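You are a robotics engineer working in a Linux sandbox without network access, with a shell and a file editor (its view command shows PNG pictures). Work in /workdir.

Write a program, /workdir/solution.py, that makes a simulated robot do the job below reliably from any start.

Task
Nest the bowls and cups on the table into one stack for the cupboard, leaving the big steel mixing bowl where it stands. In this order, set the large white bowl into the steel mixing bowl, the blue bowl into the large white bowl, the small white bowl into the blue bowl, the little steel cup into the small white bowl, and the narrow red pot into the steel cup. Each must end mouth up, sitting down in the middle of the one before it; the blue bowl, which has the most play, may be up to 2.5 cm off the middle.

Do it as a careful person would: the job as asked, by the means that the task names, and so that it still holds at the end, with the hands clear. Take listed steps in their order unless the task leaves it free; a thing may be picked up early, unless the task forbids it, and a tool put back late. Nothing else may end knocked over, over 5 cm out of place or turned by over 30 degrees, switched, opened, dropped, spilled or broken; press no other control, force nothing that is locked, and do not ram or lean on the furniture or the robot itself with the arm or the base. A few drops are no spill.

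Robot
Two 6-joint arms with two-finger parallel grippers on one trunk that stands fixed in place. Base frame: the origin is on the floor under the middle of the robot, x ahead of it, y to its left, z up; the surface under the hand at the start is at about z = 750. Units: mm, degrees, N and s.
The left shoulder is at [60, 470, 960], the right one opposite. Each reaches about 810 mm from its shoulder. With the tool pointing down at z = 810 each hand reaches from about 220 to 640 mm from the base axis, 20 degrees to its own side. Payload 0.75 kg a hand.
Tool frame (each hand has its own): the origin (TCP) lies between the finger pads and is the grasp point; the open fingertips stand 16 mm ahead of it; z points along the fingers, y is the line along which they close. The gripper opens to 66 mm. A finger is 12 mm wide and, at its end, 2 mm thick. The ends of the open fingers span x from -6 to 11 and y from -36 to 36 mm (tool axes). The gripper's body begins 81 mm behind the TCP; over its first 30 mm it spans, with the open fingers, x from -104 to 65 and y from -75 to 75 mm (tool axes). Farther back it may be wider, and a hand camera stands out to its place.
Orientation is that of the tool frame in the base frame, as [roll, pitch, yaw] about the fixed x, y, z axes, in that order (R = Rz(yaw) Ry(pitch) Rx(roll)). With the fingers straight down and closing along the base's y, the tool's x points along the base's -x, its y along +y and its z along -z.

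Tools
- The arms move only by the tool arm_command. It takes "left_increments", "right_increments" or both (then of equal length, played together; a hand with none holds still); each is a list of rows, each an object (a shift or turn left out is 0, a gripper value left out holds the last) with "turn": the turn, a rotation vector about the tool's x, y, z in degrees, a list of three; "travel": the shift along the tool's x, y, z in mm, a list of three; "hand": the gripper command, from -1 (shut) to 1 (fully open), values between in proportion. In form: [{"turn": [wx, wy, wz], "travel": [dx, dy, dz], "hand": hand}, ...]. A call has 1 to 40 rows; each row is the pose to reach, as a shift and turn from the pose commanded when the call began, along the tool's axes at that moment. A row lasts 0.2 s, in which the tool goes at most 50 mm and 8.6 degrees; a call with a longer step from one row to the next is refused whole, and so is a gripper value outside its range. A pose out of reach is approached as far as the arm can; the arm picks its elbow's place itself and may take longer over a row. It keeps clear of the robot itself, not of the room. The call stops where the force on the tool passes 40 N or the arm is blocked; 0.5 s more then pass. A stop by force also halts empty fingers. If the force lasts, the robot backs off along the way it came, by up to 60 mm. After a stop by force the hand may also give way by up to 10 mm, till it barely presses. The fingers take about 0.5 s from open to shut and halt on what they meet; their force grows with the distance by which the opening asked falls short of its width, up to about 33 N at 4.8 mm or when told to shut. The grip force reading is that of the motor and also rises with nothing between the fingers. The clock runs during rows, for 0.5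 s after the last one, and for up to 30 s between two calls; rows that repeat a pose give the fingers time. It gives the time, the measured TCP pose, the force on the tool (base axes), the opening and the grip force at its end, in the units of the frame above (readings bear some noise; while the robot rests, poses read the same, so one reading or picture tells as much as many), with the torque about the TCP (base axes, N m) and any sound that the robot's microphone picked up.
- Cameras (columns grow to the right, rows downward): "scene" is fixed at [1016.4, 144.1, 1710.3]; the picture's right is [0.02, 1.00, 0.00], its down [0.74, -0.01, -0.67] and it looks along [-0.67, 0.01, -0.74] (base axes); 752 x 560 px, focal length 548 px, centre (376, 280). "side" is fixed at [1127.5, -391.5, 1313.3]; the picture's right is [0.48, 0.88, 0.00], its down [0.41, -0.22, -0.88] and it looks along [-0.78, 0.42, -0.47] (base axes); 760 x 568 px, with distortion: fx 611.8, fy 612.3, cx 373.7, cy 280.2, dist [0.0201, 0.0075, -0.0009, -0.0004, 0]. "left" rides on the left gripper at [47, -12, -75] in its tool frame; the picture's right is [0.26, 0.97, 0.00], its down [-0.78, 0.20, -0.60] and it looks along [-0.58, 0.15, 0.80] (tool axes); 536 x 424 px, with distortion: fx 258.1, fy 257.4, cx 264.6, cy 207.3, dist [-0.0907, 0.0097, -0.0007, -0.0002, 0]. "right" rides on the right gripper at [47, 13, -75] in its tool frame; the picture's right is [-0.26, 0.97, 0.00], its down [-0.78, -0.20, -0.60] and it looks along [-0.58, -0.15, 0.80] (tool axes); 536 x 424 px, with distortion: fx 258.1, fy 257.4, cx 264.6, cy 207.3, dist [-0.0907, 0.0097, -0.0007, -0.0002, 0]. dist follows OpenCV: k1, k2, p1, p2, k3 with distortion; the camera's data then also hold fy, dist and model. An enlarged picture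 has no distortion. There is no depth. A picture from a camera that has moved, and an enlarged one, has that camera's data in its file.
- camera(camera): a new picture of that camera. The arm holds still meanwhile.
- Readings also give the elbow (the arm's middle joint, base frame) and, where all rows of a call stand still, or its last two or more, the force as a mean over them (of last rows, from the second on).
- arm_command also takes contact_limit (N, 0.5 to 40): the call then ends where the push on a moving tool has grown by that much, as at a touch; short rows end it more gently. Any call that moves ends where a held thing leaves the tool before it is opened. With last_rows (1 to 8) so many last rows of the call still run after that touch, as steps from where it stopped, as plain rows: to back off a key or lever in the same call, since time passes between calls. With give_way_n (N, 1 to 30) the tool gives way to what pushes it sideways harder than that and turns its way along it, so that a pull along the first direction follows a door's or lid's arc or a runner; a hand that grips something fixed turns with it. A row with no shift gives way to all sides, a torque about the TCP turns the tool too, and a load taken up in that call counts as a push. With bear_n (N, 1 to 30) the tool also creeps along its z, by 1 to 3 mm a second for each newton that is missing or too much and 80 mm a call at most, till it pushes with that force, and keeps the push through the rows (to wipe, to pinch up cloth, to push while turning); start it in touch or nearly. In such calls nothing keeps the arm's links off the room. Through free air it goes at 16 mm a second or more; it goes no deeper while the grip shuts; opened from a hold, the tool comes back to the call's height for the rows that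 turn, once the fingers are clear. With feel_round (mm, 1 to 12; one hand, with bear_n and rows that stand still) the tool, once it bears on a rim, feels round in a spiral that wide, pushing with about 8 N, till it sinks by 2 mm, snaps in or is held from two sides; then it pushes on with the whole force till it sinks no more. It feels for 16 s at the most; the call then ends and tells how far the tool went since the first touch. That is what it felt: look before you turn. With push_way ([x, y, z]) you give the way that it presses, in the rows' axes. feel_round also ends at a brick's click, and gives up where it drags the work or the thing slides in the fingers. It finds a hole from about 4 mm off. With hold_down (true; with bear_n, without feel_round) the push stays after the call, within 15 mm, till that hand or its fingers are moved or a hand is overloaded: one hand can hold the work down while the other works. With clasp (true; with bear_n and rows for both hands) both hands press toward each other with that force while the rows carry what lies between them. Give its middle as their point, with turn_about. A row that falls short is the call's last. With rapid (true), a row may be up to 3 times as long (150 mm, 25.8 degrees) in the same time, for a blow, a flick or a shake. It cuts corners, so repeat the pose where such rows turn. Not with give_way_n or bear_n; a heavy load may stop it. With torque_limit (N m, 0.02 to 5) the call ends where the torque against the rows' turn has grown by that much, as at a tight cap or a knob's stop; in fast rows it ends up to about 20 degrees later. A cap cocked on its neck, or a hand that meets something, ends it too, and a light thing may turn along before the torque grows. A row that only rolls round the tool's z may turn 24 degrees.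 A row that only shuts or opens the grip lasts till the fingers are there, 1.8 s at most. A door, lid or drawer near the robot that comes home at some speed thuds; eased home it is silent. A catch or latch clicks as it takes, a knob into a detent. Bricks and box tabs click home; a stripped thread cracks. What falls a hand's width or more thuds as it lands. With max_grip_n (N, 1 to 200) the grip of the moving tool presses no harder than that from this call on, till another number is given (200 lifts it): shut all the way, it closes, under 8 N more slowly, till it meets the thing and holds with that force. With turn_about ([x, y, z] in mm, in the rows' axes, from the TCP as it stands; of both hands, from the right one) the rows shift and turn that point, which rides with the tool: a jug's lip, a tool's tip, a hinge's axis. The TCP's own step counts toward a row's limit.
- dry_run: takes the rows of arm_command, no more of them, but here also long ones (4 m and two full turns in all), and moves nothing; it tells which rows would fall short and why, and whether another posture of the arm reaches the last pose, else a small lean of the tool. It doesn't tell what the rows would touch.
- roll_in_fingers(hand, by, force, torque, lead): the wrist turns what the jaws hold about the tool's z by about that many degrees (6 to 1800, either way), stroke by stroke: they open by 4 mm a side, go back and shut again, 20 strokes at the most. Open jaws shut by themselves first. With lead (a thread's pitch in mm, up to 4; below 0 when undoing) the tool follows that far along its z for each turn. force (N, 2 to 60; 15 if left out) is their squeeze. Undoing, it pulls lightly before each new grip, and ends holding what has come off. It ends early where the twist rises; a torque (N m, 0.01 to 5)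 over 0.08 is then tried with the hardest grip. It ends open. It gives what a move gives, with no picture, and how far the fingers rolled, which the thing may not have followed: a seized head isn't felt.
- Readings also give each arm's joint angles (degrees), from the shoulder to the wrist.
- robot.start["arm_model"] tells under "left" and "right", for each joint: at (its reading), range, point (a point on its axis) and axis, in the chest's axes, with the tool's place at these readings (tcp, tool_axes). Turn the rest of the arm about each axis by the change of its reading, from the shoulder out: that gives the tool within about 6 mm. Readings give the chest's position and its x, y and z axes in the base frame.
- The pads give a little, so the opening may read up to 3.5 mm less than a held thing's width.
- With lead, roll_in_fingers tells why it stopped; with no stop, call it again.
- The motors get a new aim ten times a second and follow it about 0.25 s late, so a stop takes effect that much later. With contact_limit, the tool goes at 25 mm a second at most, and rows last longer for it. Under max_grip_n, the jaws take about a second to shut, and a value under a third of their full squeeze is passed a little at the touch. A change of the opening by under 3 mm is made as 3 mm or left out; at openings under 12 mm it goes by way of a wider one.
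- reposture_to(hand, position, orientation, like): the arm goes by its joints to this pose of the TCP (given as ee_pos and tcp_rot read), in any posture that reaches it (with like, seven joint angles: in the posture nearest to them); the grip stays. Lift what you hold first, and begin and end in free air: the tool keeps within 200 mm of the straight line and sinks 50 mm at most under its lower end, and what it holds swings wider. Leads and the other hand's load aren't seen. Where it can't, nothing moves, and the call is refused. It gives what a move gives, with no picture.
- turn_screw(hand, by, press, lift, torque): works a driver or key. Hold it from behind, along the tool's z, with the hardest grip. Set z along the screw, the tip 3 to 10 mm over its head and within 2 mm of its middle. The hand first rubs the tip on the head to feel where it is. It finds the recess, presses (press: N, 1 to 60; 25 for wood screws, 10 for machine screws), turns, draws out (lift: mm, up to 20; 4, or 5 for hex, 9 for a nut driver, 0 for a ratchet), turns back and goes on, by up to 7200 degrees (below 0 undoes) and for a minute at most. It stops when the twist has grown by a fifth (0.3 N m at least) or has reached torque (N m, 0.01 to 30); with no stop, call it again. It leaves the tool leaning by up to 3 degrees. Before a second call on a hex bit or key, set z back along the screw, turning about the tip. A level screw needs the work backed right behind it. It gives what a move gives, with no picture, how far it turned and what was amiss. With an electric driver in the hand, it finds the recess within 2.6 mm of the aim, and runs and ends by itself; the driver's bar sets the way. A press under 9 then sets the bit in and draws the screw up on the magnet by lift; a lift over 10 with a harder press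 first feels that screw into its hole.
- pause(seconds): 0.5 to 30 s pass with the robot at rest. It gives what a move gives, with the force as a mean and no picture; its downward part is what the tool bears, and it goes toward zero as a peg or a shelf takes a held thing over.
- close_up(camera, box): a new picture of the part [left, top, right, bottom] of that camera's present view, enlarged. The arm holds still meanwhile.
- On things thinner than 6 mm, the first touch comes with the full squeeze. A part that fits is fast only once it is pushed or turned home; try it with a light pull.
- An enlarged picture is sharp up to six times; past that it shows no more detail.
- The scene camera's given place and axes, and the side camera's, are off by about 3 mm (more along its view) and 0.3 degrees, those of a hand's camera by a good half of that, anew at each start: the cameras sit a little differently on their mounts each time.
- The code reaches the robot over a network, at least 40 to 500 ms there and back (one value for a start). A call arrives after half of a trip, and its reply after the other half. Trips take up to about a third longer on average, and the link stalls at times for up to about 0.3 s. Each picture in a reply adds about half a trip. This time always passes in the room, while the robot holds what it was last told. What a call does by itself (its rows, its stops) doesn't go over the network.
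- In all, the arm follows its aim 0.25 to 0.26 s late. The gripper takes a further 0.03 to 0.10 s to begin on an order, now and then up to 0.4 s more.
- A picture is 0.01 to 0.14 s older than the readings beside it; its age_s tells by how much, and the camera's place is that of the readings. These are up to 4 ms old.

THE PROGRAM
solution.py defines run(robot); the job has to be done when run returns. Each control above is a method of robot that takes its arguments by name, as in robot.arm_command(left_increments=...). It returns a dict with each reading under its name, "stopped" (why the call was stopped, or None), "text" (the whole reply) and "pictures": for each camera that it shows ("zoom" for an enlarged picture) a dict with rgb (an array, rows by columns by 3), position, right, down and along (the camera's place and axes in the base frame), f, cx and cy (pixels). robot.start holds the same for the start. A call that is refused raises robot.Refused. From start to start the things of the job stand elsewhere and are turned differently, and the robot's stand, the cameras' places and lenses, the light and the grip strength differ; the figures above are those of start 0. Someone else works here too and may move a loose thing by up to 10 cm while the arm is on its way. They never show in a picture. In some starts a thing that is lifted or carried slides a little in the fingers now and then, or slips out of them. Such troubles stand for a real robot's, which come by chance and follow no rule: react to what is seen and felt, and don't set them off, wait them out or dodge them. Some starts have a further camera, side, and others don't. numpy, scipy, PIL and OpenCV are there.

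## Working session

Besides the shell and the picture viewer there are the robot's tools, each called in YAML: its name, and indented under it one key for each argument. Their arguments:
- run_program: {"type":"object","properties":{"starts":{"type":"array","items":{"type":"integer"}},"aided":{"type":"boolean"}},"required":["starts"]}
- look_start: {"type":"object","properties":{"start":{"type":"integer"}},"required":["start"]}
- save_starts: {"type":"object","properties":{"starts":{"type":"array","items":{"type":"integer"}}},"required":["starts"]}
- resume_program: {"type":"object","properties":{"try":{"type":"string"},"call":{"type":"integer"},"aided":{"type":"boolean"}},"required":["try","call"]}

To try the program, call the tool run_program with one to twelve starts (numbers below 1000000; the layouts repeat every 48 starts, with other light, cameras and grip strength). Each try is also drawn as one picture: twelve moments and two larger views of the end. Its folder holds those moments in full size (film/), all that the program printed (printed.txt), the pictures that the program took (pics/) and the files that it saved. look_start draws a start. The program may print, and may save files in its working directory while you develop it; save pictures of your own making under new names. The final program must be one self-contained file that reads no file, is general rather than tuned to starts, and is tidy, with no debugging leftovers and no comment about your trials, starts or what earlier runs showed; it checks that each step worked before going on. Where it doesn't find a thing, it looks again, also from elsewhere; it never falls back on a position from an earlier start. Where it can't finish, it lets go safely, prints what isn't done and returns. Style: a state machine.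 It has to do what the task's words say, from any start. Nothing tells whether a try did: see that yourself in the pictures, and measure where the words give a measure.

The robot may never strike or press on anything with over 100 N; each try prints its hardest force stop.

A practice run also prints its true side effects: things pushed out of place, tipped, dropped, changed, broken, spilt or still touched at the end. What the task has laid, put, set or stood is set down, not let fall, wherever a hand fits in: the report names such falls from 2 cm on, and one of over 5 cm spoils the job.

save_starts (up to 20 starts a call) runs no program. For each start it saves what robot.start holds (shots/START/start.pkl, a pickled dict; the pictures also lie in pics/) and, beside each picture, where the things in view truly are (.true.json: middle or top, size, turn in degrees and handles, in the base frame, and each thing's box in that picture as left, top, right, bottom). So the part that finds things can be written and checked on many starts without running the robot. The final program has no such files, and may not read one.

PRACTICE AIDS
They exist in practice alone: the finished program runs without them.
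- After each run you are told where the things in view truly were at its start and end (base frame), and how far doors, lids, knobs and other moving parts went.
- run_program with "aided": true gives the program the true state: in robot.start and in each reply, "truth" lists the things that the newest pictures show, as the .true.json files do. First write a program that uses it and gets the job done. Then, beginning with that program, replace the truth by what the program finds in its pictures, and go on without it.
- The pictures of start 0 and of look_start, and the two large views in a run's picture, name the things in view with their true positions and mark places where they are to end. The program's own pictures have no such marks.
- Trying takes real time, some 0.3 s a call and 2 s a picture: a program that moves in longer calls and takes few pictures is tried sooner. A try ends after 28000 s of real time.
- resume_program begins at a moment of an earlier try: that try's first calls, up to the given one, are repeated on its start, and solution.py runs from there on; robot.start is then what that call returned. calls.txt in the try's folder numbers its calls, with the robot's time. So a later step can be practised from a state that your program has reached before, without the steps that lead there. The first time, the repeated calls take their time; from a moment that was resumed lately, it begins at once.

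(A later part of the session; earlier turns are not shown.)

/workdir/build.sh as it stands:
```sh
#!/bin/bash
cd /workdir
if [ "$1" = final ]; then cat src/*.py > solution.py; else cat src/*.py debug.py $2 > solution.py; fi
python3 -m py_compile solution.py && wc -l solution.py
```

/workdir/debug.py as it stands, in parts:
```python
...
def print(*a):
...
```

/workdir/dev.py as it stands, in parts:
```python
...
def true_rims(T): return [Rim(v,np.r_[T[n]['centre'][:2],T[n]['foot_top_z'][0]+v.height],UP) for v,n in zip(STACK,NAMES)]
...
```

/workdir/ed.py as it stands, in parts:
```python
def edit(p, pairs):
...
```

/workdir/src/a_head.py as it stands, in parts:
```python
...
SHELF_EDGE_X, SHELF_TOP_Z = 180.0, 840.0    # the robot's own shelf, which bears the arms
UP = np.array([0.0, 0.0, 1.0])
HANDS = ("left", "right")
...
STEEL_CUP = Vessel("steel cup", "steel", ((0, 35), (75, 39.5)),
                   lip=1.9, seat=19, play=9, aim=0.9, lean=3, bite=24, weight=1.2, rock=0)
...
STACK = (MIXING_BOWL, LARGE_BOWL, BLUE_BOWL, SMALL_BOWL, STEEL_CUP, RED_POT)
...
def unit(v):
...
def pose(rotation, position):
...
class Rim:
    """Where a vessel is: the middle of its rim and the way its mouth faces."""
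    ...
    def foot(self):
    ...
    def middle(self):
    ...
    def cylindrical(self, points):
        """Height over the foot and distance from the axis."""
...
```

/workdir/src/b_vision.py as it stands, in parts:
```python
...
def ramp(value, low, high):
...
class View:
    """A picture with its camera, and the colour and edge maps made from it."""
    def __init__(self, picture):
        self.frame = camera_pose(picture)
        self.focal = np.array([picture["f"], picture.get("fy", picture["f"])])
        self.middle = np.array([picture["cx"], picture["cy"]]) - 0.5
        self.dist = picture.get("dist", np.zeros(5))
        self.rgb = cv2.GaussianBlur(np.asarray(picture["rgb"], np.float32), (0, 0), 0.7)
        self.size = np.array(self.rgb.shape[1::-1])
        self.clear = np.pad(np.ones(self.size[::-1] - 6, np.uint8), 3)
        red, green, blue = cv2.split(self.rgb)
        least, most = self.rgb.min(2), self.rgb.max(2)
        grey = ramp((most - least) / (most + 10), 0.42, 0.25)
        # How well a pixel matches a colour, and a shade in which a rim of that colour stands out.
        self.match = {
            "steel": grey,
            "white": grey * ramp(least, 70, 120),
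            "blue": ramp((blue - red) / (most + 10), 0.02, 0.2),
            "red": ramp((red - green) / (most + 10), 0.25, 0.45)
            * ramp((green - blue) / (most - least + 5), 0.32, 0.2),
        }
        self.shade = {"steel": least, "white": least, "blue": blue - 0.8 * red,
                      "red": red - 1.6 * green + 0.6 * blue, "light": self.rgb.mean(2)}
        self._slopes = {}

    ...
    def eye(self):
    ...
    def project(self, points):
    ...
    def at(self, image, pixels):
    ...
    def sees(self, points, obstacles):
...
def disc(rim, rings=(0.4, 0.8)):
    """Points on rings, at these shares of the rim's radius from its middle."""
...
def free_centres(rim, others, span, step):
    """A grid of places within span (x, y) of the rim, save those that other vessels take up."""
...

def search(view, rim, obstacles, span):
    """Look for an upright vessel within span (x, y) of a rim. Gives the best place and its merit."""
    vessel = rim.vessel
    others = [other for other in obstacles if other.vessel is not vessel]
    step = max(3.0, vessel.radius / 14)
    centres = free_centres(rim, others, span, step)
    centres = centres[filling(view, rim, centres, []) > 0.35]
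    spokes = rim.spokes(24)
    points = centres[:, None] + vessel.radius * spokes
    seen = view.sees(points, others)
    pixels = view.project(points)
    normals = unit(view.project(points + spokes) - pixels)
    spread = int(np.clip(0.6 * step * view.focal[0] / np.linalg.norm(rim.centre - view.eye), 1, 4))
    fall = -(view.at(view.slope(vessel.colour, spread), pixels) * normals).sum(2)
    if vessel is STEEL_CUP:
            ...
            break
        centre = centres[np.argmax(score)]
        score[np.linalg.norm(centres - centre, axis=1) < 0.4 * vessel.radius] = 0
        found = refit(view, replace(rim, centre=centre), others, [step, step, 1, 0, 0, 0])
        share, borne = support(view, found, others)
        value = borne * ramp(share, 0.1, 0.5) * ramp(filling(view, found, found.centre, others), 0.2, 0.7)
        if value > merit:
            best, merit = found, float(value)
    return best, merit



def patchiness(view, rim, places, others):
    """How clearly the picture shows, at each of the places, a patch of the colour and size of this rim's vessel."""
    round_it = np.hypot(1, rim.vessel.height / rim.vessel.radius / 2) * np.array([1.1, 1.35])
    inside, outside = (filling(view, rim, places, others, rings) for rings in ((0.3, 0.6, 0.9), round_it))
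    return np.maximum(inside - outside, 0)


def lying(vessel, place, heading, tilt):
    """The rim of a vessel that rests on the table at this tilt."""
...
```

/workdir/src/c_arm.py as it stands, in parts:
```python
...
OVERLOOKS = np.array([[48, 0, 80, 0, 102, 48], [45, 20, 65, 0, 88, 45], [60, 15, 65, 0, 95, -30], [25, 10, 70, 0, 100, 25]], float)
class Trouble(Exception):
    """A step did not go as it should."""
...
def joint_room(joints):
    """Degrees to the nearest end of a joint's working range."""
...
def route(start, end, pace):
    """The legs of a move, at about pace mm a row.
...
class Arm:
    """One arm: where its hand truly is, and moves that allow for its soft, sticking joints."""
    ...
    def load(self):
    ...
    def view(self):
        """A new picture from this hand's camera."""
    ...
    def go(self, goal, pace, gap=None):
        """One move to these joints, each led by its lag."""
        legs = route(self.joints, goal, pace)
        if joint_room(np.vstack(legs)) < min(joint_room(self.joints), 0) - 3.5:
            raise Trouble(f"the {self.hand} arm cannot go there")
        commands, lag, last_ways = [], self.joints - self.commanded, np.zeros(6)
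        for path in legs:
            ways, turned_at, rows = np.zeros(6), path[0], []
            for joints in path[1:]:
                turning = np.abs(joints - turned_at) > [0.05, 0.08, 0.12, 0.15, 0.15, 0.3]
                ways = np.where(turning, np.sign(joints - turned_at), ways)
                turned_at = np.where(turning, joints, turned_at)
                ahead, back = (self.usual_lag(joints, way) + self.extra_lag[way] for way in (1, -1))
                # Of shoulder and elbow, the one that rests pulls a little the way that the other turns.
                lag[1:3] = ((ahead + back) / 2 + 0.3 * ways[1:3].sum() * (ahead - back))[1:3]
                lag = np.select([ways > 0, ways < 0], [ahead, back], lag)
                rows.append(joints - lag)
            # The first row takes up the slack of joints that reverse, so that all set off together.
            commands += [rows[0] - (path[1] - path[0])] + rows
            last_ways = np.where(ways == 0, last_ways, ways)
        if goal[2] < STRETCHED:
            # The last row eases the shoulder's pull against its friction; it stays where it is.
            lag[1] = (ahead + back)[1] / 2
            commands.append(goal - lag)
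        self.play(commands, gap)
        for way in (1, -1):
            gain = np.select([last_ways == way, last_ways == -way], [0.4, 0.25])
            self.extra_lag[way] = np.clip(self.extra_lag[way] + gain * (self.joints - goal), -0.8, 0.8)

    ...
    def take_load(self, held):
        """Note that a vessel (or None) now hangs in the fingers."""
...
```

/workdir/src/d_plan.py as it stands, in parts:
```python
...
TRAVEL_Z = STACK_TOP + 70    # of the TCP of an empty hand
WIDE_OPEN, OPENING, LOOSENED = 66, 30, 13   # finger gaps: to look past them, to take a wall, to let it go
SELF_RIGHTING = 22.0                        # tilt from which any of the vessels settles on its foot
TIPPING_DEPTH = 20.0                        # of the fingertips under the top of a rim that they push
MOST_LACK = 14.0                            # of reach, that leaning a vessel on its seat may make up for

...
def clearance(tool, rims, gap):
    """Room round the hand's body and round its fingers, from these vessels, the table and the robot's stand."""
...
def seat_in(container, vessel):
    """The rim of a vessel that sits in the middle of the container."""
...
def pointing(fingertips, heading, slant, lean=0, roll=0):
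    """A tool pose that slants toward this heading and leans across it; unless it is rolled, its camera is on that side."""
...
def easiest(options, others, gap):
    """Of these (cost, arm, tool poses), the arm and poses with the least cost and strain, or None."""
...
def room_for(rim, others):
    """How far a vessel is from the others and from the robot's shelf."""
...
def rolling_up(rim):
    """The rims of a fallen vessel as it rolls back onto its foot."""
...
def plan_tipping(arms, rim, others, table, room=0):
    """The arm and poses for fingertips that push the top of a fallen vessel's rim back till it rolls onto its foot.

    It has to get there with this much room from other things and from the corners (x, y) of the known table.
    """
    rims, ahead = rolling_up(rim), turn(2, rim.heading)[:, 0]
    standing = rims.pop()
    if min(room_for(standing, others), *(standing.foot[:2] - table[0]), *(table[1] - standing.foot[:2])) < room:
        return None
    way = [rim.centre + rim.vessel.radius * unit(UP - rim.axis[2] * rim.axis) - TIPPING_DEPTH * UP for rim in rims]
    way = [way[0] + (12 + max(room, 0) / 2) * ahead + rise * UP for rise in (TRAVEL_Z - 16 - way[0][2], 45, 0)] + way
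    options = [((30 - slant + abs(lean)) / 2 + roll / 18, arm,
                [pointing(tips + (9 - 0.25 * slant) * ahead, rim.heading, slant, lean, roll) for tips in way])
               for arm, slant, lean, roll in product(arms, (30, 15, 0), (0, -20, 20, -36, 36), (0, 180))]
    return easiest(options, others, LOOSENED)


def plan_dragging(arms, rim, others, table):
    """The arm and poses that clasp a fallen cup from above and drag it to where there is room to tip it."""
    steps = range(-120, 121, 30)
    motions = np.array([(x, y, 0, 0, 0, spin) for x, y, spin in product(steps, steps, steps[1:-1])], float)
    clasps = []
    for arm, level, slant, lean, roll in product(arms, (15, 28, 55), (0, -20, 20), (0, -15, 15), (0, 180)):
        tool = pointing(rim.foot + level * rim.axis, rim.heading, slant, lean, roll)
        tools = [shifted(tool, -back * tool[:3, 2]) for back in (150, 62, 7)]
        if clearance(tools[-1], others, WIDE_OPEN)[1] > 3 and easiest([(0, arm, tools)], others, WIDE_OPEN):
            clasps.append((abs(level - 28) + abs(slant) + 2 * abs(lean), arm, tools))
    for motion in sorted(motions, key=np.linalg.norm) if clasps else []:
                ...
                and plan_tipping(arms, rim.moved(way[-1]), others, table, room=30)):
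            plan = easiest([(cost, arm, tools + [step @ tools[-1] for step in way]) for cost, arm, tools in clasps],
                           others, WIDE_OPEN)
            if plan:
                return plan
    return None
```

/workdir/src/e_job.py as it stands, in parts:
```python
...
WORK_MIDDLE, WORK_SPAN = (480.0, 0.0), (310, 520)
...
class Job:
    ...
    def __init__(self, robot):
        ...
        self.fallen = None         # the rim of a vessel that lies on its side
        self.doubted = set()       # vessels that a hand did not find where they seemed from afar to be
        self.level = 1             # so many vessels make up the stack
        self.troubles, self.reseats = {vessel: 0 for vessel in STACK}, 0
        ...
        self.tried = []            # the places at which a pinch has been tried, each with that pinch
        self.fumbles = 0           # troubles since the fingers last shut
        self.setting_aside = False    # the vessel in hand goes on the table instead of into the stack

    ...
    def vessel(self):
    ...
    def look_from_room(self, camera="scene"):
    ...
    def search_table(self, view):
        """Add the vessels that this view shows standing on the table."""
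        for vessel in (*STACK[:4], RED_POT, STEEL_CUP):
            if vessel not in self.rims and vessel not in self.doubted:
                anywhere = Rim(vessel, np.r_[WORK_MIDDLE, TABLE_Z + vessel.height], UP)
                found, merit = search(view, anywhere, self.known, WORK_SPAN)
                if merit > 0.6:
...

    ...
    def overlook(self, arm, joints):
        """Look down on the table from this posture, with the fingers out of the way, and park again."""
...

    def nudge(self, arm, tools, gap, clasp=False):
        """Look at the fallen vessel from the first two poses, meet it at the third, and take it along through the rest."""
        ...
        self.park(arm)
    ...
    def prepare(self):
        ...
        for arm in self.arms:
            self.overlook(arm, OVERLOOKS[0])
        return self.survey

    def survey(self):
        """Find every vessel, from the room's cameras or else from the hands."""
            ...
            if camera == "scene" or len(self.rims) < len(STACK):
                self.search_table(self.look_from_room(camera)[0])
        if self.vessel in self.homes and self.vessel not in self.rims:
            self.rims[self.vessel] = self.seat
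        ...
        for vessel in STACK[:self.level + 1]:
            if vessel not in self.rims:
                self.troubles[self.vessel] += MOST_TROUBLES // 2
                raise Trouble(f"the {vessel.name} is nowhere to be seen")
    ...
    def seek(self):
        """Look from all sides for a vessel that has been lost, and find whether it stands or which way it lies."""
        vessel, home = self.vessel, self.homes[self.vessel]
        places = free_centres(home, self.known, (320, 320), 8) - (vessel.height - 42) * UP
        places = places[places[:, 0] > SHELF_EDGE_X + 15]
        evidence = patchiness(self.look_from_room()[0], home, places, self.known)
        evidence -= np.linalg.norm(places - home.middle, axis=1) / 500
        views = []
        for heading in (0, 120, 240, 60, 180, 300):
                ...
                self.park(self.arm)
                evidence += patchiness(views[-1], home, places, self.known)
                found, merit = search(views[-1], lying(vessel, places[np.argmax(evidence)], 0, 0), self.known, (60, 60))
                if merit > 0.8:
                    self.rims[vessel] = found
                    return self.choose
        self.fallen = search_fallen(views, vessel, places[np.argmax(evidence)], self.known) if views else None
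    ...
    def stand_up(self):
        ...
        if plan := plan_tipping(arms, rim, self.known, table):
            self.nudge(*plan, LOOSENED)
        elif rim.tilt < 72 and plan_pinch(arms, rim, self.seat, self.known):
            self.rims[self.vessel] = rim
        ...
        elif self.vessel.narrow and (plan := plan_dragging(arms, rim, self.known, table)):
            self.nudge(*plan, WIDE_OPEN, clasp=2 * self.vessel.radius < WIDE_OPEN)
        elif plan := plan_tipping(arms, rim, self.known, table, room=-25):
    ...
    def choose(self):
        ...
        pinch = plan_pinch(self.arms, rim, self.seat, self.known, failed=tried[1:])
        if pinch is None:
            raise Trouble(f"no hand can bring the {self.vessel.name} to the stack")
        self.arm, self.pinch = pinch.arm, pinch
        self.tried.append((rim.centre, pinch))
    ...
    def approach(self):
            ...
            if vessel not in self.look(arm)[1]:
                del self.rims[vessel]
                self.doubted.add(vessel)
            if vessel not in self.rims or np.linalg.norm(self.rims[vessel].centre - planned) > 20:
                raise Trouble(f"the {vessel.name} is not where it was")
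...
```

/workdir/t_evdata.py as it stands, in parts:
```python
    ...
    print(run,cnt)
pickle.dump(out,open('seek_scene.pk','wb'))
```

```bash
cd /workdir && cat > t_ev.py <<'EOF'
from dev import *
import pickle
D=pickle.load(open('seek_scene.pk','rb'))
dec=lambda p: View(dict(p,rgb=cv2.imdecode(p['rgb'],1)))
for run,back,p,k,rims,c,tilt,home in D:
    v,b=dec(p),dec(back); ves=STACK[k]; known=[Rim(STACK[i],a,x) for i,a,x in rims if i!=k]
    home=lying(ves,np.array(home),0,0)
    places = free_centres(home, known, (320, 320), 8) - (ves.height - 42) * UP
    places = places[places[:, 0] > SHELF_EDGE_X + 15]
    near=np.linalg.norm((places-c)[:,:2],axis=1)
    res=[]
    e=patchiness(v,home,places,known); res.append(e)
    changed=ramp(np.abs(v.rgb-b.rgb).max(2),12,28)
    least,most=v.rgb.min(2),v.rgb.max(2); sat=(most-least)/(most+10)
    ts=np.median(v.at(sat,v.project(places)))
    old=v.match[ves.colour]
    v.match[ves.colour]=old*changed; res.append(patchiness(v,home,places,known))
    v.match[ves.colour]=(ramp(sat,0.88*ts,0.62*ts) if k==4 else old)*changed; res.append(patchiness(v,home,places,known))
    print(run[5:],k,tilt,round(ts,2),' | '.join(f'{e[near<35].max():.2f} {e[near>60].max():.2f} {near[np.argmax(e)]:.0f}' for e in res) if (near<35).any() else ('OUT',c))
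EOF
python3 t_ev.py
```

```text
031_start38 4 86 0.73 0.75 0.33 11 | 0.76 0.19 11 | 0.94 0.31 6
031_start43 4 87 0.65 0.88 0.42 1 | 0.87 0.20 1 | 0.93 0.40 1
031_start43 4 87 0.65 0.92 0.40 4 | 0.89 0.20 10 | 0.94 0.40 4
031_start43 4 0 0.65 0.47 0.42 23 | 0.69 0.27 35 | 0.96 0.40 35
031_start43 5 90 0.68 0.96 0.54 4 | 0.97 0.05 7 | 0.97 0.05 7
031_start44 4 87 0.71 0.64 0.72 299 | 0.64 0.29 7 | 0.83 0.34 1
032_start38 3 54 0.68 0.84 0.28 18 | 0.77 0.27 19 | 0.77 0.27 19
032_start38 3 0 0.68 1.00 0.38 14 | 0.78 0.28 17 | 0.78 0.28 17
032_start38 4 87 0.74 0.40 0.33 24 | 0.40 0.14 18 | 0.50 0.40 33
032_start38 4 87 0.74 0.01 0.33 178 | 0.01 0.16 222 | 0.20 0.32 321
032_start38 4 87 0.74 0.25 0.33 174 | 0.25 0.15 25 | 0.40 0.32 26
032_start38 4 87 0.74 0.20 0.37 171 | 0.20 0.14 37 | 0.20 0.33 295
032_start38 4 87 0.74 0.12 0.35 173 | 0.11 0.27 204 | 0.17 0.32 292
032_start38 4 87 0.74 0.04 0.36 180 | 0.02 0.28 207 | 0.16 0.32 298
032_start38 4 87 0.74 0.20 0.34 184 | 0.20 0.15 56 | 0.21 0.33 290
032_start38 4 87 0.74 0.20 0.31 196 | 0.20 0.15 28 | 0.20 0.33 302
032_start38 4 87 0.74 0.55 0.33 22 | 0.40 0.12 21 | 0.43 0.32 37
032_start38 4 87 0.74 0.60 0.35 21 | 0.49 0.13 21 | 0.71 0.33 21
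032_start43 4 87 0.65 0.50 0.40 10 | 0.88 0.40 19 | 0.98 0.40 19
032_start43 4 86 0.65 0.60 0.40 9 | 0.89 0.40 13 | 0.98 0.40 15
032_start43 4 87 0.65 0.69 0.40 6 | 0.92 0.40 6 | 0.99 0.40 6
032_start43 4 86 0.65 0.92 0.46 17 | 0.87 0.40 17 | 0.93 0.40 7
032_start43 4 0 0.65 0.81 0.42 26 | 0.81 0.40 26 | 0.96 0.40 16
032_start43 5 90 0.68 0.94 0.50 12 | 0.93 0.23 11 | 0.93 0.23 11
032_start43 5 90 0.67 0.83 0.54 19 | 0.85 0.10 19 | 0.85 0.10 19
032_start43 5 90 0.67 0.85 0.51 29 | 0.91 0.37 11 | 0.91 0.37 11
032_start43 5 90 0.67 0.90 0.52 17 | 0.93 0.23 12 | 0.93 0.23 12
032_start43 5 0 0.68 0.80 0.55 28 | 0.84 0.29 28 | 0.84 0.29 28
032_start44 4 66 0.71 0.43 0.79 309 | 0.43 0.22 13 | 0.76 0.30 13
032_start44 4 87 0.71 0.71 0.76 286 | 0.71 0.23 8 | 0.84 0.34 1
032_start44 4 87 0.71 0.66 0.78 323 | 0.66 0.27 28 | 0.97 0.37 17
032_start45 3 53 0.67 0.64 0.45 23 | 0.44 0.26 29 | 0.44 0.26 29
032_start45 3 0 0.66 1.00 0.53 34 | 0.13 0.14 54 | 0.13 0.14 54
032_start45 4 86 0.66 0.70 0.63 6 | 0.70 0.19 6 | 0.86 0.49 6
032_start45 4 87 0.67 0.77 0.62 7 | 0.77 0.19 7 | 0.83 0.49 1
032_start45 4 87 0.67 0.74 0.63 4 | 0.74 0.19 4 | 0.86 0.50 6
032_start45 4 87 0.67 0.61 0.86 273 | 0.61 0.86 304 | 0.77 0.89 288
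033_start38 4 87 0.74 0.61 0.33 19 | 0.57 0.31 17 | 0.78 0.40 17
033_start38 4 86 0.74 0.97 0.35 16 | 0.96 0.30 19 | 0.94 0.40 22
033_start38 4 86 0.73 0.87 0.33 21 | 0.86 0.15 15 | 0.97 0.31 17
033_start38 4 86 0.73 0.77 0.34 16 | 0.77 0.16 16 | 0.92 0.43 9
033_start38 4 86 0.73 0.62 0.45 15 | 0.63 0.45 32 | 0.81 0.49 6
033_start38 4 86 0.73 0.64 0.34 21 | 0.67 0.16 21 | 0.81 0.30 18
033_start38 4 87 0.73 0.85 0.33 14 | 0.85 0.18 14 | 0.97 0.40 16
033_start38 4 0 0.73 0.05 0.35 336 | 0.05 0.14 133 | 0.63 0.40 18
033_start44 4 87 0.71 0.69 0.71 281 | 0.64 0.17 1 | 0.95 0.22 1
033_start44 4 86 0.71 0.65 0.77 257 | 0.57 0.20 17 | 0.87 0.28 6
033_start44 4 87 0.71 0.66 0.72 266 | 0.60 0.52 5 | 0.88 0.57 5
033_start44 4 86 0.71 0.68 0.74 247 | 0.62 0.51 9 | 0.87 0.58 12
033_start44 4 86 0.71 0.64 0.76 231 | 0.64 0.51 8 | 0.87 0.59 8
033_start44 4 41 0.71 0.68 0.75 223 | 0.68 0.52 12 | 0.92 0.59 11
033_start44 4 0 0.71 0.36 0.80 263 | 0.36 0.52 220 | 0.93 0.57 15
033_start46 4 87 0.68 0.63 0.38 9 | 0.83 0.17 9 | 0.88 0.27 9
033_start46 4 86 0.68 0.72 0.39 9 | 0.85 0.20 9 | 0.90 0.29 9
033_start46 4 0 0.68 0.61 0.27 17 | 0.53 0.23 24 | 0.64 0.19 15
033_start47 4 87 0.62 0.71 0.48 15 | 0.94 0.34 22 | 0.97 0.40 22
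033_start47 4 87 0.63 0.98 0.49 22 | 0.98 0.28 22 | 1.00 0.40 11
033_start47 4 86 0.62 0.87 0.47 9 | 0.86 0.19 13 | 0.93 0.38 9
```

```bash
cd /workdir && cat t_scene.py && cp -r src src_v7 && time python3 t_scene.py 2>&1 | tail -15
```

```text
from dev import *
import time
cam=sys.argv[1]; E=[]; M=[]; t0=time.time()
for i in range(60):
    s,T=load(i); v=View(s['pictures'][cam]); tr=true_rims(T); found=[]; e=[];m=[]
    for k in (0,1,2,3,5,4):
        ves=STACK[k]
        r,merit=search(v,Rim(ves,np.array([470,0,750+ves.height]),UP),found,(300,500))
        if r is not None and merit>0.4: found.append(r)
        e.append(np.linalg.norm((r.centre-tr[k].centre)[:2]) if r else 999); m.append(merit)
    E.append(e);M.append(m)
    if max(e)>16 or min(m)<0.6: print(i,np.round(e),np.array(m))
print(np.median(E,0),np.median(M,0),(time.time()-t0)/60)
Traceback (most recent call last):
  File "/workdir/t_scene.py", line 3, in <module>
    cam=sys.argv[1]; E=[]; M=[]; t0=time.time()
        ~~~~~~~~^^^
IndexError: list index out of range
real	0m0.493s
user	0m0.626s
sys	0m0.055s
```

```bash
cd /workdir && time python3 t_scene.py scene 2>&1 | tail -15; python3 - <<'EOF'
from ed import *
edit('src/b_vision.py',[("""        grey = ramp((most - least) / (most + 10), 0.42, 0.25)
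""","""        saturation = (most - least) / (most + 10)
        wood = np.clip(np.percentile(saturation[::4, ::4], 75), 0.45, 0.75)    # steel mirrors it, but paler
"""),("""            "steel": grey,
            "white": grey * ramp(least, 70, 120),""","""            "steel": ramp(saturation, 0.88 * wood, 0.62 * wood),
            "white": ramp(saturation, 0.42, 0.25) * ramp(least, 70, 120),""")])
EOF
python3 t_scene.py scene
```

```text
[4.31 5.01 4.87 4.93 5.11 4.76] [0.92 1.   1.   1.   1.   0.98] 2.4134238560994468
[4.36 5.01 4.87 4.93 5.11 4.77] [0.94 1.   1.   1.   1.   0.99] 2.877912966410319
real	2m25.230s
user	2m19.191s
sys	0m5.979s
```

```bash
cd /workdir && cat > t_false.py <<'EOF'
from dev import *
fake=replace(STEEL_CUP,name='x'); R={}
for i in range(int(sys.argv[1]),60,2):
    s,T=load(i); tr=true_rims(T)
    for cam,p in s['pictures'].items():
        v=View(p); oth=[r if r.vessel is not STEEL_CUP else replace(r,vessel=fake) for r in tr]
        out=[]
        for old in (0,1):
            if old:
                least,most=v.rgb.min(2),v.rgb.max(2); v.match['steel']=ramp((most-least)/(most+10),0.42,0.25)
            r,m=search(v,Rim(STEEL_CUP,np.r_[WORK_MIDDLE,825.],UP),oth,WORK_SPAN); out.append(m)
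            if m>0.5: print(i,cam,old,r.centre.round(),round(m,2))
        R.setdefault(cam,[]).append(out)
for c in R: print(c,np.max(R[c],0),np.median(R[c],0))
EOF
(OMP_NUM_THREADS=1 python3 t_false.py 0 > /tmp/f0 2>&1 &  OMP_NUM_THREADS=1 python3 t_false.py 1 > /tmp/f1 2>&1; wait); cat /tmp/f0 /tmp/f1
```

```text
4 left 0 [785.  78. 825.] 0.53
4 side 0 [353. 261. 824.] 0.72
4 side 1 [353. 261. 824.] 0.72
6 right 0 [798.  50. 826.] 0.51
12 left 0 [724. -27. 824.] 0.56
12 left 1 [724. -27. 824.] 0.56
16 left 1 [627. 315. 824.] 0.68
22 left 1 [630. 369. 825.] 0.62
24 right 1 [655. -15. 825.] 0.56
24 left 0 [682. 373. 824.] 0.51
24 left 1 [682. 373. 824.] 0.51
30 left 0 [611. 416. 825.] 0.61
30 left 1 [611. 416. 825.] 0.61
30 side 0 [ 698. -208.  825.] 0.51
32 left 0 [779. 160. 825.] 0.51
32 left 1 [779. 160. 825.] 0.5
42 side 0 [357. 203. 825.] 0.62
46 right 0 [778.  47. 825.] 0.51
46 right 1 [783.  48. 824.] 0.5
52 left 0 [784.  79. 825.] 0.52
56 right 0 [793. 134. 826.] 0.53
56 right 1 [793. 134. 826.] 0.52
scene [0.47 0.45] [0.32 0.27]
right [0.53 0.56] [0.37 0.35]
left [0.61 0.68] [0.32 0.32]
side [0.72 0.72] [0.41 0.37]
5 right 0 [736. 328. 825.] 0.75
5 right 1 [736. 328. 825.] 0.75
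5 left 0 [652. 388. 825.] 0.65
5 left 1 [652. 388. 825.] 0.65
7 right 0 [798.  98. 826.] 0.52
19 left 0 [803. 132. 827.] 0.6
19 left 1 [803. 132. 827.] 0.58
21 scene 0 [232.  97. 825.] 0.63
21 scene 1 [232.  97. 825.] 0.57
21 right 0 [670.  60. 824.] 0.57
21 right 1 [670.  60. 824.] 0.57
25 side 0 [ 695. -477.  825.] 0.58
25 side 1 [ 695. -477.  825.] 0.58
27 scene 0 [189. -31. 825.] 0.52
27 scene 1 [189. -31. 825.] 0.52
31 side 0 [768.  43. 825.] 0.51
31 side 1 [769.  43. 825.] 0.52
41 left 0 [779. 116. 827.] 0.81
41 left 1 [778. 116. 827.] 0.79
41 side 0 [ 445. -493.  825.] 0.64
41 side 1 [ 445. -493.  825.] 0.63
43 side 0 [ 714. -250.  825.] 0.55
45 left 0 [725. 303. 824.] 0.59
45 left 1 [674. 380. 825.] 0.68
47 scene 0 [ 185. -116.  825.] 0.71
47 scene 1 [ 185. -116.  825.] 0.71
49 scene 1 [263. 504. 825.] 0.53
49 side 0 [373. 246. 825.] 0.55
55 right 0 [792.  93. 826.] 0.61
55 right 1 [792.  93. 826.] 0.56
scene [0.71 0.71] [0.33 0.3 ]
right [0.75 0.75] [0.36 0.29]
left [0.81 0.79] [0.39 0.38]
side [0.64 0.63] [0.37 0.31]
```

```bash
cd /workdir && python3 - <<'EOF'
from ed import *
edit('src/c_arm.py',[("""        legs = route(self.joints, goal, pace)
        if joint_room(np.vstack(legs)) < min(joint_room(self.joints), 0) - 3.5:
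            raise Trouble(f"the {self.hand} arm cannot go there")
""","""        legs, least_room = route(self.joints, goal, pace), min(joint_room(self.joints), 0) - 3.5
        if joint_room(np.vstack(legs)) < least_room and not self.held:    # the wrist has to turn the long way round
            halfway = (self.joints + goal) / 2
            legs = route(self.joints, halfway, pace) + route(halfway, goal, pace)
        if joint_room(np.vstack(legs)) < least_room:
            raise Trouble(f"the {self.hand} arm cannot go there")
""")])
edit('src/d_plan.py',[("""TIPPING_DEPTH = 20.0                        # of the fingertips under the top of a rim that they push
""","""HOOK_DEPTH = 17.0                           # of a fingertip in the mouth of a vessel that it stands up
"""),
('''    """The arm and poses for fingertips that push the top of a fallen vessel's rim back till it rolls onto its foot.
''','''    """The arm and poses for a finger that hooks a fallen vessel under the top of its rim and rolls it onto its foot.
'''),
("""    way = [rim.centre + rim.vessel.radius * unit(UP - rim.axis[2] * rim.axis) - TIPPING_DEPTH * UP for rim in rims]
    way = [way[0] + (12 + max(room, 0) / 2) * ahead + rise * UP for rise in (TRAVEL_Z - 16 - way[0][2], 45, 0)] + way
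    options = [((30 - slant + abs(lean)) / 2 + roll / 18, arm,
                [pointing(tips + (9 - 0.25 * slant) * ahead, rim.heading, slant, lean, roll) for tips in way])
               for arm, slant, lean, roll in product(arms, (30, 15, 0), (0, -20, 20, -36, 36), (0, 180))]
    return easiest(options, others, LOOSENED)
""","""    way = [rim.centre + (rim.vessel.radius - rim.vessel.lip) * unit(UP - rim.axis[2] * rim.axis) for rim in rims]
    way = [way[0] + (20 + max(room, 0) / 2) * ahead + rise * UP for rise in (TRAVEL_Z - way[0][2], 45, 0)] + way
    options = [((abs(30 - slant) + abs(lean)) / 2, arm,
                [pointing(top, rim.heading, slant, lean, 90 * finger) @ pose(np.eye(3), (0, finger * WIDE_OPEN / 2, HOOK_DEPTH))
                 for top in way])
               for arm, slant, lean, finger in product(arms, (30, 22, 42), (0, -20, 20, -36, 36), (1, -1))]
    return easiest(options, others, WIDE_OPEN)
"""),
('''def plan_dragging(arms, rim, others, table):
    """The arm and poses that clasp a fallen cup from above and drag it to where there is room to tip it."""
    steps = range(-120, 121, 30)
''','''def straddle(vessel):
    """The finger gap for dragging a fallen vessel, and how far over its axis the fingertips stop.

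    One that is too thick to be clasped is pressed on by both tips.
    """
    return (WIDE_OPEN, 7) if 2 * vessel.radius < WIDE_OPEN else (1.2 * vessel.radius, 0.58 * vessel.radius)


def plan_dragging(arms, rim, others, table):
    """The arm and poses that straddle a fallen cup from above and drag it to where there is room to tip it."""
    steps, (gap, over) = range(-120, 121, 30), straddle(rim.vessel)
'''),
("""for back in (150, 62, 7)]
        if clearance(tools[-1], others, WIDE_OPEN)[1] > 3 and easiest([(0, arm, tools)], others, WIDE_OPEN):""",
"""for back in (150, 62, over)]
        if clearance(tools[-1], others, gap)[1] > 3 and easiest([(0, arm, tools)], others, gap):"""),
("""for cost, arm, tools in clasps],
                           others, WIDE_OPEN)""","""for cost, arm, tools in clasps], others, gap)"""),
])
edit('src/b_vision.py',[("""def search(view, rim, obstacles, span):
    \"\"\"Look for an upright vessel within span (x, y) of a rim. Gives the best place and its merit.\"\"\"
""","""def search(view, rim, obstacles, span, shunned=()):
    \"\"\"Look for an upright vessel within span (x, y) of a rim, but not at the shunned rims. Gives the best place and its merit.\"\"\"
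"""),("""    centres = free_centres(rim, others, span, step)
    centres = centres[filling""","""    centres = free_centres(rim, [*others, *shunned], span, step)
    centres = centres[filling"""),
("""    return best, merit



def patchiness""","""    return best, merit


def unchanged(view, earlier, rim, places, others):
    \"\"\"How much of this rim's mouth, put at each of the places, is seen to look as it did in the camera's earlier picture.\"\"\"
    points = places[:, None] + disc(rim)
    alike = view.at(np.abs(view.rgb - earlier.rgb).max(2) < 18, view.project(points))
    return (alike & view.sees(points, others)).mean(1)


def patchiness""")])
edit('src/e_job.py',[("""        self.doubted = set()       # vessels that a hand did not find where they seemed from afar to be
""","""        self.mistaken = []         # rims that seemed from afar to be there, and that no hand found
        self.backdrop = None       # the scene camera's view before anything was touched
"""),
("""            if vessel not in self.rims and vessel not in self.doubted:
""","""            if vessel not in self.rims:
"""),
("""search(view, anywhere, self.known, WORK_SPAN)""","""search(view, anywhere, self.known, WORK_SPAN, [rim for rim in self.mistaken if rim.vessel is vessel])"""),
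("""                del self.rims[vessel]
                self.doubted.add(vessel)
""","""                self.mistaken.append(self.rims.pop(vessel))
"""),
("""        if pinch is None:
""","""        if pinch is None:
            self.mistaken.append(self.rims.pop(self.vessel))
"""),
("""            self.overlook(arm, OVERLOOKS[0])
        return self.survey
""","""            self.overlook(arm, OVERLOOKS[0])
        self.backdrop = self.look_from_room()[0]
        return self.survey
"""),
("""        vessel, home = self.vessel, self.homes[self.vessel]
        places = free_centres(home, self.known, (320, 320), 8) - (vessel.height - 42) * UP
        places = places[places[:, 0] > SHELF_EDGE_X + 15]
        evidence = patchiness(self.look_from_room()[0], home, places, self.known)
        evidence -= np.linalg.norm(places - home.middle, axis=1) / 500
""","""        vessel, view = self.vessel, self.look_from_room()[0]
        last = lying(vessel, (self.fallen or self.homes[vessel]).middle, 0, 0)
        places = free_centres(last, self.known, (320, 320), 8) - (vessel.height - 42) * UP
        places = places[(places[:, 0] > SHELF_EDGE_X + 28) & (unchanged(view, self.backdrop, last, places, self.known) < 0.7)]
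        evidence = patchiness(view, last, places, self.known) - np.linalg.norm(places - last.middle, axis=1) / 500
"""),
("patchiness(views[-1], home, places","patchiness(views[-1], last, places"),
("""                    self.rims[vessel] = found
                    return self.choose""","""                    self.rims[vessel] = found
                    return self.choose"""),
("""            self.nudge(*plan, LOOSENED)
        elif rim.tilt""","""            self.nudge(*plan)
        elif rim.tilt"""),
("""            self.nudge(*plan, LOOSENED)
        else""","""            self.nudge(*plan)
        else"""),
("self.nudge(*plan, WIDE_OPEN, clasp=","self.nudge(*plan, straddle(self.vessel)[0], clasp="),
("def nudge(self, arm, tools, gap, clasp=False)","def nudge(self, arm, tools, gap=WIDE_OPEN, clasp=False)"),
("""        self.fumbles = 0
        arm.take_load(rim""","""        self.fumbles, self.fallen = 0, None
        arm.take_load(rim"""),
])
EOF
./build.sh dev exp10.py; (OMP_NUM_THREADS=1 timeout 560 python3 t_tip.py 1 70 23445545 > /tmp/f0 2>&1 &  OMP_NUM_THREADS=1 timeout 560 python3 t_tip.py 2 70 23445545 > /tmp/f1 2>&1; wait); cat /tmp/f0 /tmp/f1
```

```text
1794 solution.py
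[((2, 'pinch'), 2), ((2, 'tip'), 2), ((3, 'pinch'), 2), ((3, 'tip'), 7), ((4, 'drag'), 15), ((4, 'tip'), 14), ((5, 'drag'), 15), ((5, 'tip'), 13)]
[((2, 'pinch'), 7), ((2, 'tip'), 1), ((3, 'pinch'), 4), ((3, 'tip'), 7), ((4, 'drag'), 15), ((4, 'tip'), 10), ((5, 'drag'), 12), ((5, 'tip'), 14)]
```

```bash
cd /workdir && python3 - <<'EOF'
from ed import *
edit('src/e_job.py',[("""        self.backdrop = self.look_from_room()[0]
""",""),
("""                self.search_table(self.look_from_room(camera)[0])
""","""                view = self.look_from_room(camera)[0]
                self.search_table(view)
                self.backdrop = self.backdrop or view
"""),
("""        places = places[(places[:, 0] > SHELF_EDGE_X + 28) & (unchanged(view, self.backdrop, last, places, self.known) < 0.7)]
""","""        near = last.cylindrical(places)[1] < 40
        places = places[(places[:, 0] > SHELF_EDGE_X + 28) & (near | (unchanged(view, self.backdrop, last, places, self.known) < 0.7))]
""")])
EOF
cat > t_tip2.py <<'EOF'
from dev import *
import time, collections
class R: pass
rng=np.random.default_rng(int(sys.argv[1])); C=collections.Counter()
for n in range(int(sys.argv[2])):
    i=int(rng.integers(48)); s,T=load(i); r=R(); r.start=s; arms=[Arm(r,h) for h in HANDS]; rims=true_rims(T)
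    feet=[x.foot[:2] for x in rims]; table=np.min(feet,0)-15,np.max(feet,0)+15
    k=int(rng.choice([4,5])); v=STACK[k]; home=rims[k]
    for j in range(1,k): rims[j]=seat_in(rims[j-1],STACK[j])
    oth=rims[:k]+rims[k+1:]
    while True:
        rim=lying(v,home.middle+rng.normal(size=3)*50,rng.uniform(-180,180),90-v.lean if v.narrow else 53)
        if room_for(rim,oth)>-2 and rim.middle[0]>rims[0].centre[0]-272: break
    st=rolling_up(rim)[-1]; big=(np.array([-1e3,-1e3]),np.array([1e3,1e3]))
    res='tip' if plan_tipping(arms,rim,oth,table) else 'room' if room_for(st,oth)<0 else 'table' if plan_tipping(arms,rim,oth,big) else 'clear' if plan_tipping(arms,rim,[],big) else 'arm'
    C[res]+=1
    if res in('table','arm'): print(res,rim.middle[:2].round(),round(rim.heading),st.foot[:2].round(),np.round(table).ravel(),rims[0].centre[0])
print(C)
EOF
python3 t_tip2.py 1 80
```

```text
arm [ 259. -245.] -138 [ 312. -198.] [ 246. -271.  535.  275.] 480.0
arm [ 232. -311.] -127 [ 275. -254.] [ 222. -331.  535.  275.] 480.0
table [ 376. -236.] 109 [ 399. -303.] [ 316. -267.  635.  275.] 580.0
table [245.  58.] 79 [232. -11.] [ 246. -271.  535.  275.] 480.0
table [ 286. -248.] 110 [ 310. -315.] [ 239. -240.  535.  325.] 480.0
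table [ 284. -252.] -28 [ 221. -219.] [ 256. -328.  535.  225.] 480.0
arm [ 227. -106.] 170 [ 296. -119.] [ 231. -315.  535.  225.] 480.0
table [ 290. -365.] 150 [ 352. -400.] [ 242. -371.  535.  277.] 480.0
table [ 262. -229.] 70 [ 237. -296.] [ 239. -215.  535.  325.] 480.0
table [ 267. -261.] 126 [ 309. -318.] [ 238. -265.  535.  275.] 480.0
table [ 290. -206.] 94 [ 295. -277.] [ 286. -265.  585.  275.] 530.0
table [ 381. -309.] 102 [ 396. -379.] [ 246. -271.  535.  275.] 480.0
table [ 317. -216.] -31 [ 257. -180.] [ 290. -321.  585.  275.] 530.0
table [ 343. -313.] 161 [ 410. -336.] [ 256. -328.  535.  225.] 480.0
table [ 318. -338.] 112 [ 345. -404.] [ 236. -285.  535.  325.] 480.0
arm [248.  13.] 166 [317.  -4.] [ 239. -240.  535.  325.] 480.0
arm [ 251. -129.] 177 [ 322. -133.] [ 217. -215.  535.  325.] 480.0
table [ 323. -352.] 5 [ 252. -358.] [ 243. -331.  535.  275.] 480.0
arm [248.  39.] -173 [318.  48.] [ 219. -265.  535.  275.] 480.0
Counter({'tip': 35, 'room': 23, 'table': 13, 'arm': 6, 'clear': 3})
```

```bash
cd /workdir && ./build.sh dev exp10.py
```

```text
1796 solution.py
```

run_program:
  starts: [38,44,47,43]
  aided: true

```text
start 38: the program ran to its end; ended at 1231 s after 520 calls; force stops 0; side effects: none; picture: runs/034_start38/film.png
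truly, at the start (base frame, mm): serving bowl middle [520.0, 260.0, 808.0], turned -90.0 degrees; mixing bowl top [480.0, 0.0, 754.0], turned -90.0 degrees; fruit bowl middle [500.0, -250.0, 786.0], turned -90.0 degrees; serving bowl top [520.0, 260.0, 761.0], turned -90.0 degrees; cereal bowl middle [259.0, 240.0, 785.0], turned 96.0 degrees; fruit bowl top [500.0, -250.0, 761.0], turned -90.0 degrees; dosing cup middle [237.0, -70.0, 788.0], turned 80.0 degrees; bowl top [259.0, 240.0, 761.0], turned 96.0 degrees; spoon pot middle [255.0, -308.0, 793.0], turned 128.0 degrees; grinder cup top [237.0, -70.0, 754.0], turned 80.0 degrees; steel mixing bowl middle [480.0, 0.0, 812.0], turned -90.0 degrees
truly, at the end (base frame, mm): serving bowl middle [482.0, -2.0, 812.0], turned -112.0 degrees; fruit bowl middle [483.0, -5.0, 801.0], turned -85.0 degrees; cereal bowl middle [485.0, -4.0, 810.0], turned 144.0 degrees; dosing cup middle [485.0, -4.0, 832.0], turned 91.0 degrees; spoon pot middle [486.0, -4.0, 844.0], turned 123.0 degrees
lift: DROPPED small white bowl
lift: DROPPED steel cup
lift: DROPPED steel cup
lift: DROPPED steel cup
lift: DROPPED red pot
lift: DROPPED red pot
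lift: DROPPED red pot
Done: all five are nested in the steel mixing bowl

start 44: the program ran to its end; ended at 1389 s after 512 calls; force stops 0; side effects: none; picture: runs/034_start44/film.png
truly, at the start (base frame, mm): serving bowl middle [520.0, 260.0, 808.0], turned -90.0 degrees; mixing bowl top [480.0, 0.0, 754.0], turned -90.0 degrees; fruit bowl middle [500.0, -250.0, 786.0], turned -90.0 degrees; serving bowl top [520.0, 260.0, 761.0], turned -90.0 degrees; cereal bowl middle [262.0, 203.0, 785.0], turned -179.0 degrees; fruit bowl top [500.0, -250.0, 761.0], turned -90.0 degrees; dosing cup middle [241.0, 37.0, 788.0], turned -164.0 degrees; bowl top [262.0, 203.0, 761.0], turned -179.0 degrees; spoon pot middle [251.0, -334.0, 793.0], turned -19.0 degrees; grinder cup top [241.0, 37.0, 754.0], turned -164.0 degrees; steel mixing bowl middle [480.0, 0.0, 812.0], turned -90.0 degrees
truly, at the end (base frame, mm): serving bowl middle [479.0, 0.0, 812.0], turned -106.0 degrees; mixing bowl top [480.0, 0.0, 754.0], turned -90.0 degrees; fruit bowl middle [482.0, 5.0, 801.0], turned -74.0 degrees; serving bowl top [479.0, 0.0, 765.0], turned -106.0 degrees; cereal bowl middle [480.0, 7.0, 810.0], turned -137.0 degrees; fruit bowl top [482.0, 5.0, 776.0], turned -74.0 degrees; dosing cup middle [480.0, 7.0, 832.0], turned -120.0 degrees; bowl top [480.0, 7.0, 787.0], turned -137.0 degrees; spoon pot middle [481.0, 7.0, 844.0], turned 45.0 degrees; grinder cup top [481.0, 9.0, 798.0], turned -120.0 degrees
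lift: DROPPED small white bowl
lift: DROPPED steel cup
lift: DROPPED steel cup
lift: DROPPED steel cup
lift: DROPPED red pot
lift: DROPPED red pot
lift: DROPPED red pot
lift: stopped in row 8 (right hand): the held thing left the tool; the commanded pose is now the measured one
Done: all five are nested in the steel mixing bowl

start 47: the program ran to its end; ended at 997 s after 417 calls; force stops 0; side effects: none; picture: runs/034_start47/film.png
truly, at the start (base frame, mm): serving bowl middle [520.0, 310.0, 808.0], turned -90.0 degrees; mixing bowl top [480.0, 50.0, 754.0], turned -90.0 degrees; fruit bowl middle [500.0, -200.0, 786.0], turned -90.0 degrees; serving bowl top [520.0, 310.0, 761.0], turned -90.0 degrees; cereal bowl middle [300.0, 260.0, 785.0], turned -90.0 degrees; fruit bowl top [500.0, -200.0, 761.0], turned -90.0 degrees; dosing cup middle [270.0, 76.0, 788.0], turned 61.0 degrees; bowl top [300.0, 260.0, 761.0], turned -90.0 degrees; spoon pot middle [254.0, -250.0, 793.0], turned 151.0 degrees; grinder cup top [270.0, 76.0, 754.0], turned 61.0 degrees; steel mixing bowl middle [480.0, 50.0, 812.0], turned -90.0 degrees
truly, at the end (base frame, mm): serving bowl middle [480.0, 48.0, 812.0], turned -109.0 degrees; fruit bowl middle [487.0, 53.0, 801.0], turned -66.0 degrees; cereal bowl middle [490.0, 51.0, 810.0], turned 151.0 degrees; dosing cup middle [490.0, 50.0, 832.0], turned -92.0 degrees; spoon pot middle [490.0, 51.0, 843.0], turned -167.0 degrees
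lift: DROPPED small white bowl
lift: DROPPED steel cup
lift: DROPPED steel cup
lift: DROPPED steel cup
lift: DROPPED red pot
lift: DROPPED red pot
lift: DROPPED red pot
Done: all five are nested in the steel mixing bowl

start 43: the program ran to its end; ended at 547 s after 261 calls; force stops 1, the hardest at 46 N; side effects: grinder cup tipped; picture: runs/034_start43/film.png
truly, at the start (base frame, mm): serving bowl middle [520.0, 310.0, 808.0], turned -90.0 degrees; mixing bowl top [480.0, 50.0, 754.0], turned -90.0 degrees; fruit bowl middle [500.0, -200.0, 786.0], turned -90.0 degrees; serving bowl top [520.0, 310.0, 761.0], turned -90.0 degrees; cereal bowl middle [254.0, 267.0, 785.0], turned -2.0 degrees; fruit bowl top [500.0, -200.0, 761.0], turned -90.0 degrees; dosing cup middle [284.0, 51.0, 788.0], turned -127.0 degrees; bowl top [254.0, 267.0, 761.0], turned -2.0 degrees; spoon pot middle [248.0, -208.0, 793.0], turned 34.0 degrees; grinder cup top [284.0, 51.0, 754.0], turned -127.0 degrees; steel mixing bowl middle [480.0, 50.0, 812.0], turned -90.0 degrees
truly, at the end (base frame, mm): serving bowl middle [480.0, 47.0, 812.0], turned -103.0 degrees; mixing bowl top [480.0, 50.0, 754.0], turned -90.0 degrees; fruit bowl middle [482.0, 43.0, 801.0], turned -90.0 degrees; serving bowl top [480.0, 47.0, 765.0], turned -103.0 degrees; cereal bowl middle [482.0, 43.0, 810.0], turned 41.0 degrees; fruit bowl top [482.0, 43.0, 776.0], turned -90.0 degrees; dosing cup middle [237.0, 256.0, 786.0], turned -6.0 degrees; bowl top [482.0, 43.0, 787.0], turned 41.0 degrees; spoon pot middle [248.0, -208.0, 793.0], turned 34.0 degrees; grinder cup top [232.0, 223.0, 784.0], turned -6.0 degrees; steel mixing bowl middle [480.0, 50.0, 812.0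], turned -90.0 degrees
lift: DROPPED small white bowl
approach: the small white bowl is not where it was
lift: DROPPED steel cup
lift: DROPPED steel cup
stand_up: stopped in row 8 (left hand): the force on the tool passed its limit at 46 N (the readings are from 
approach: the steel cup is not where it was
seek: row 21 steps farther than a row can; nothing moved
recover: row 21 steps farther than a row can; nothing moved
recover: row 21 steps farther than a row can; nothing moved
recover: row 21 steps farther than a row can; nothing moved
recover: row 21 steps farther than a row can; nothing moved
recover: row 21 steps farther than a row can; nothing moved
recover: row 21 steps farther than a row can; nothing moved
recover: row 21 steps farther than a row can; nothing moved
recover: row 21 steps farther than a row can; nothing moved
recover: row 21 steps farther than a row can; nothing moved
clear_hands: row 21 steps farther than a row can; nothing moved
clear_hands: row 21 steps farther than a row can; nothing moved
clear_hands: row 21 steps farther than a row can; nothing moved
Not done: not in the stack: steel cup, red pot
```

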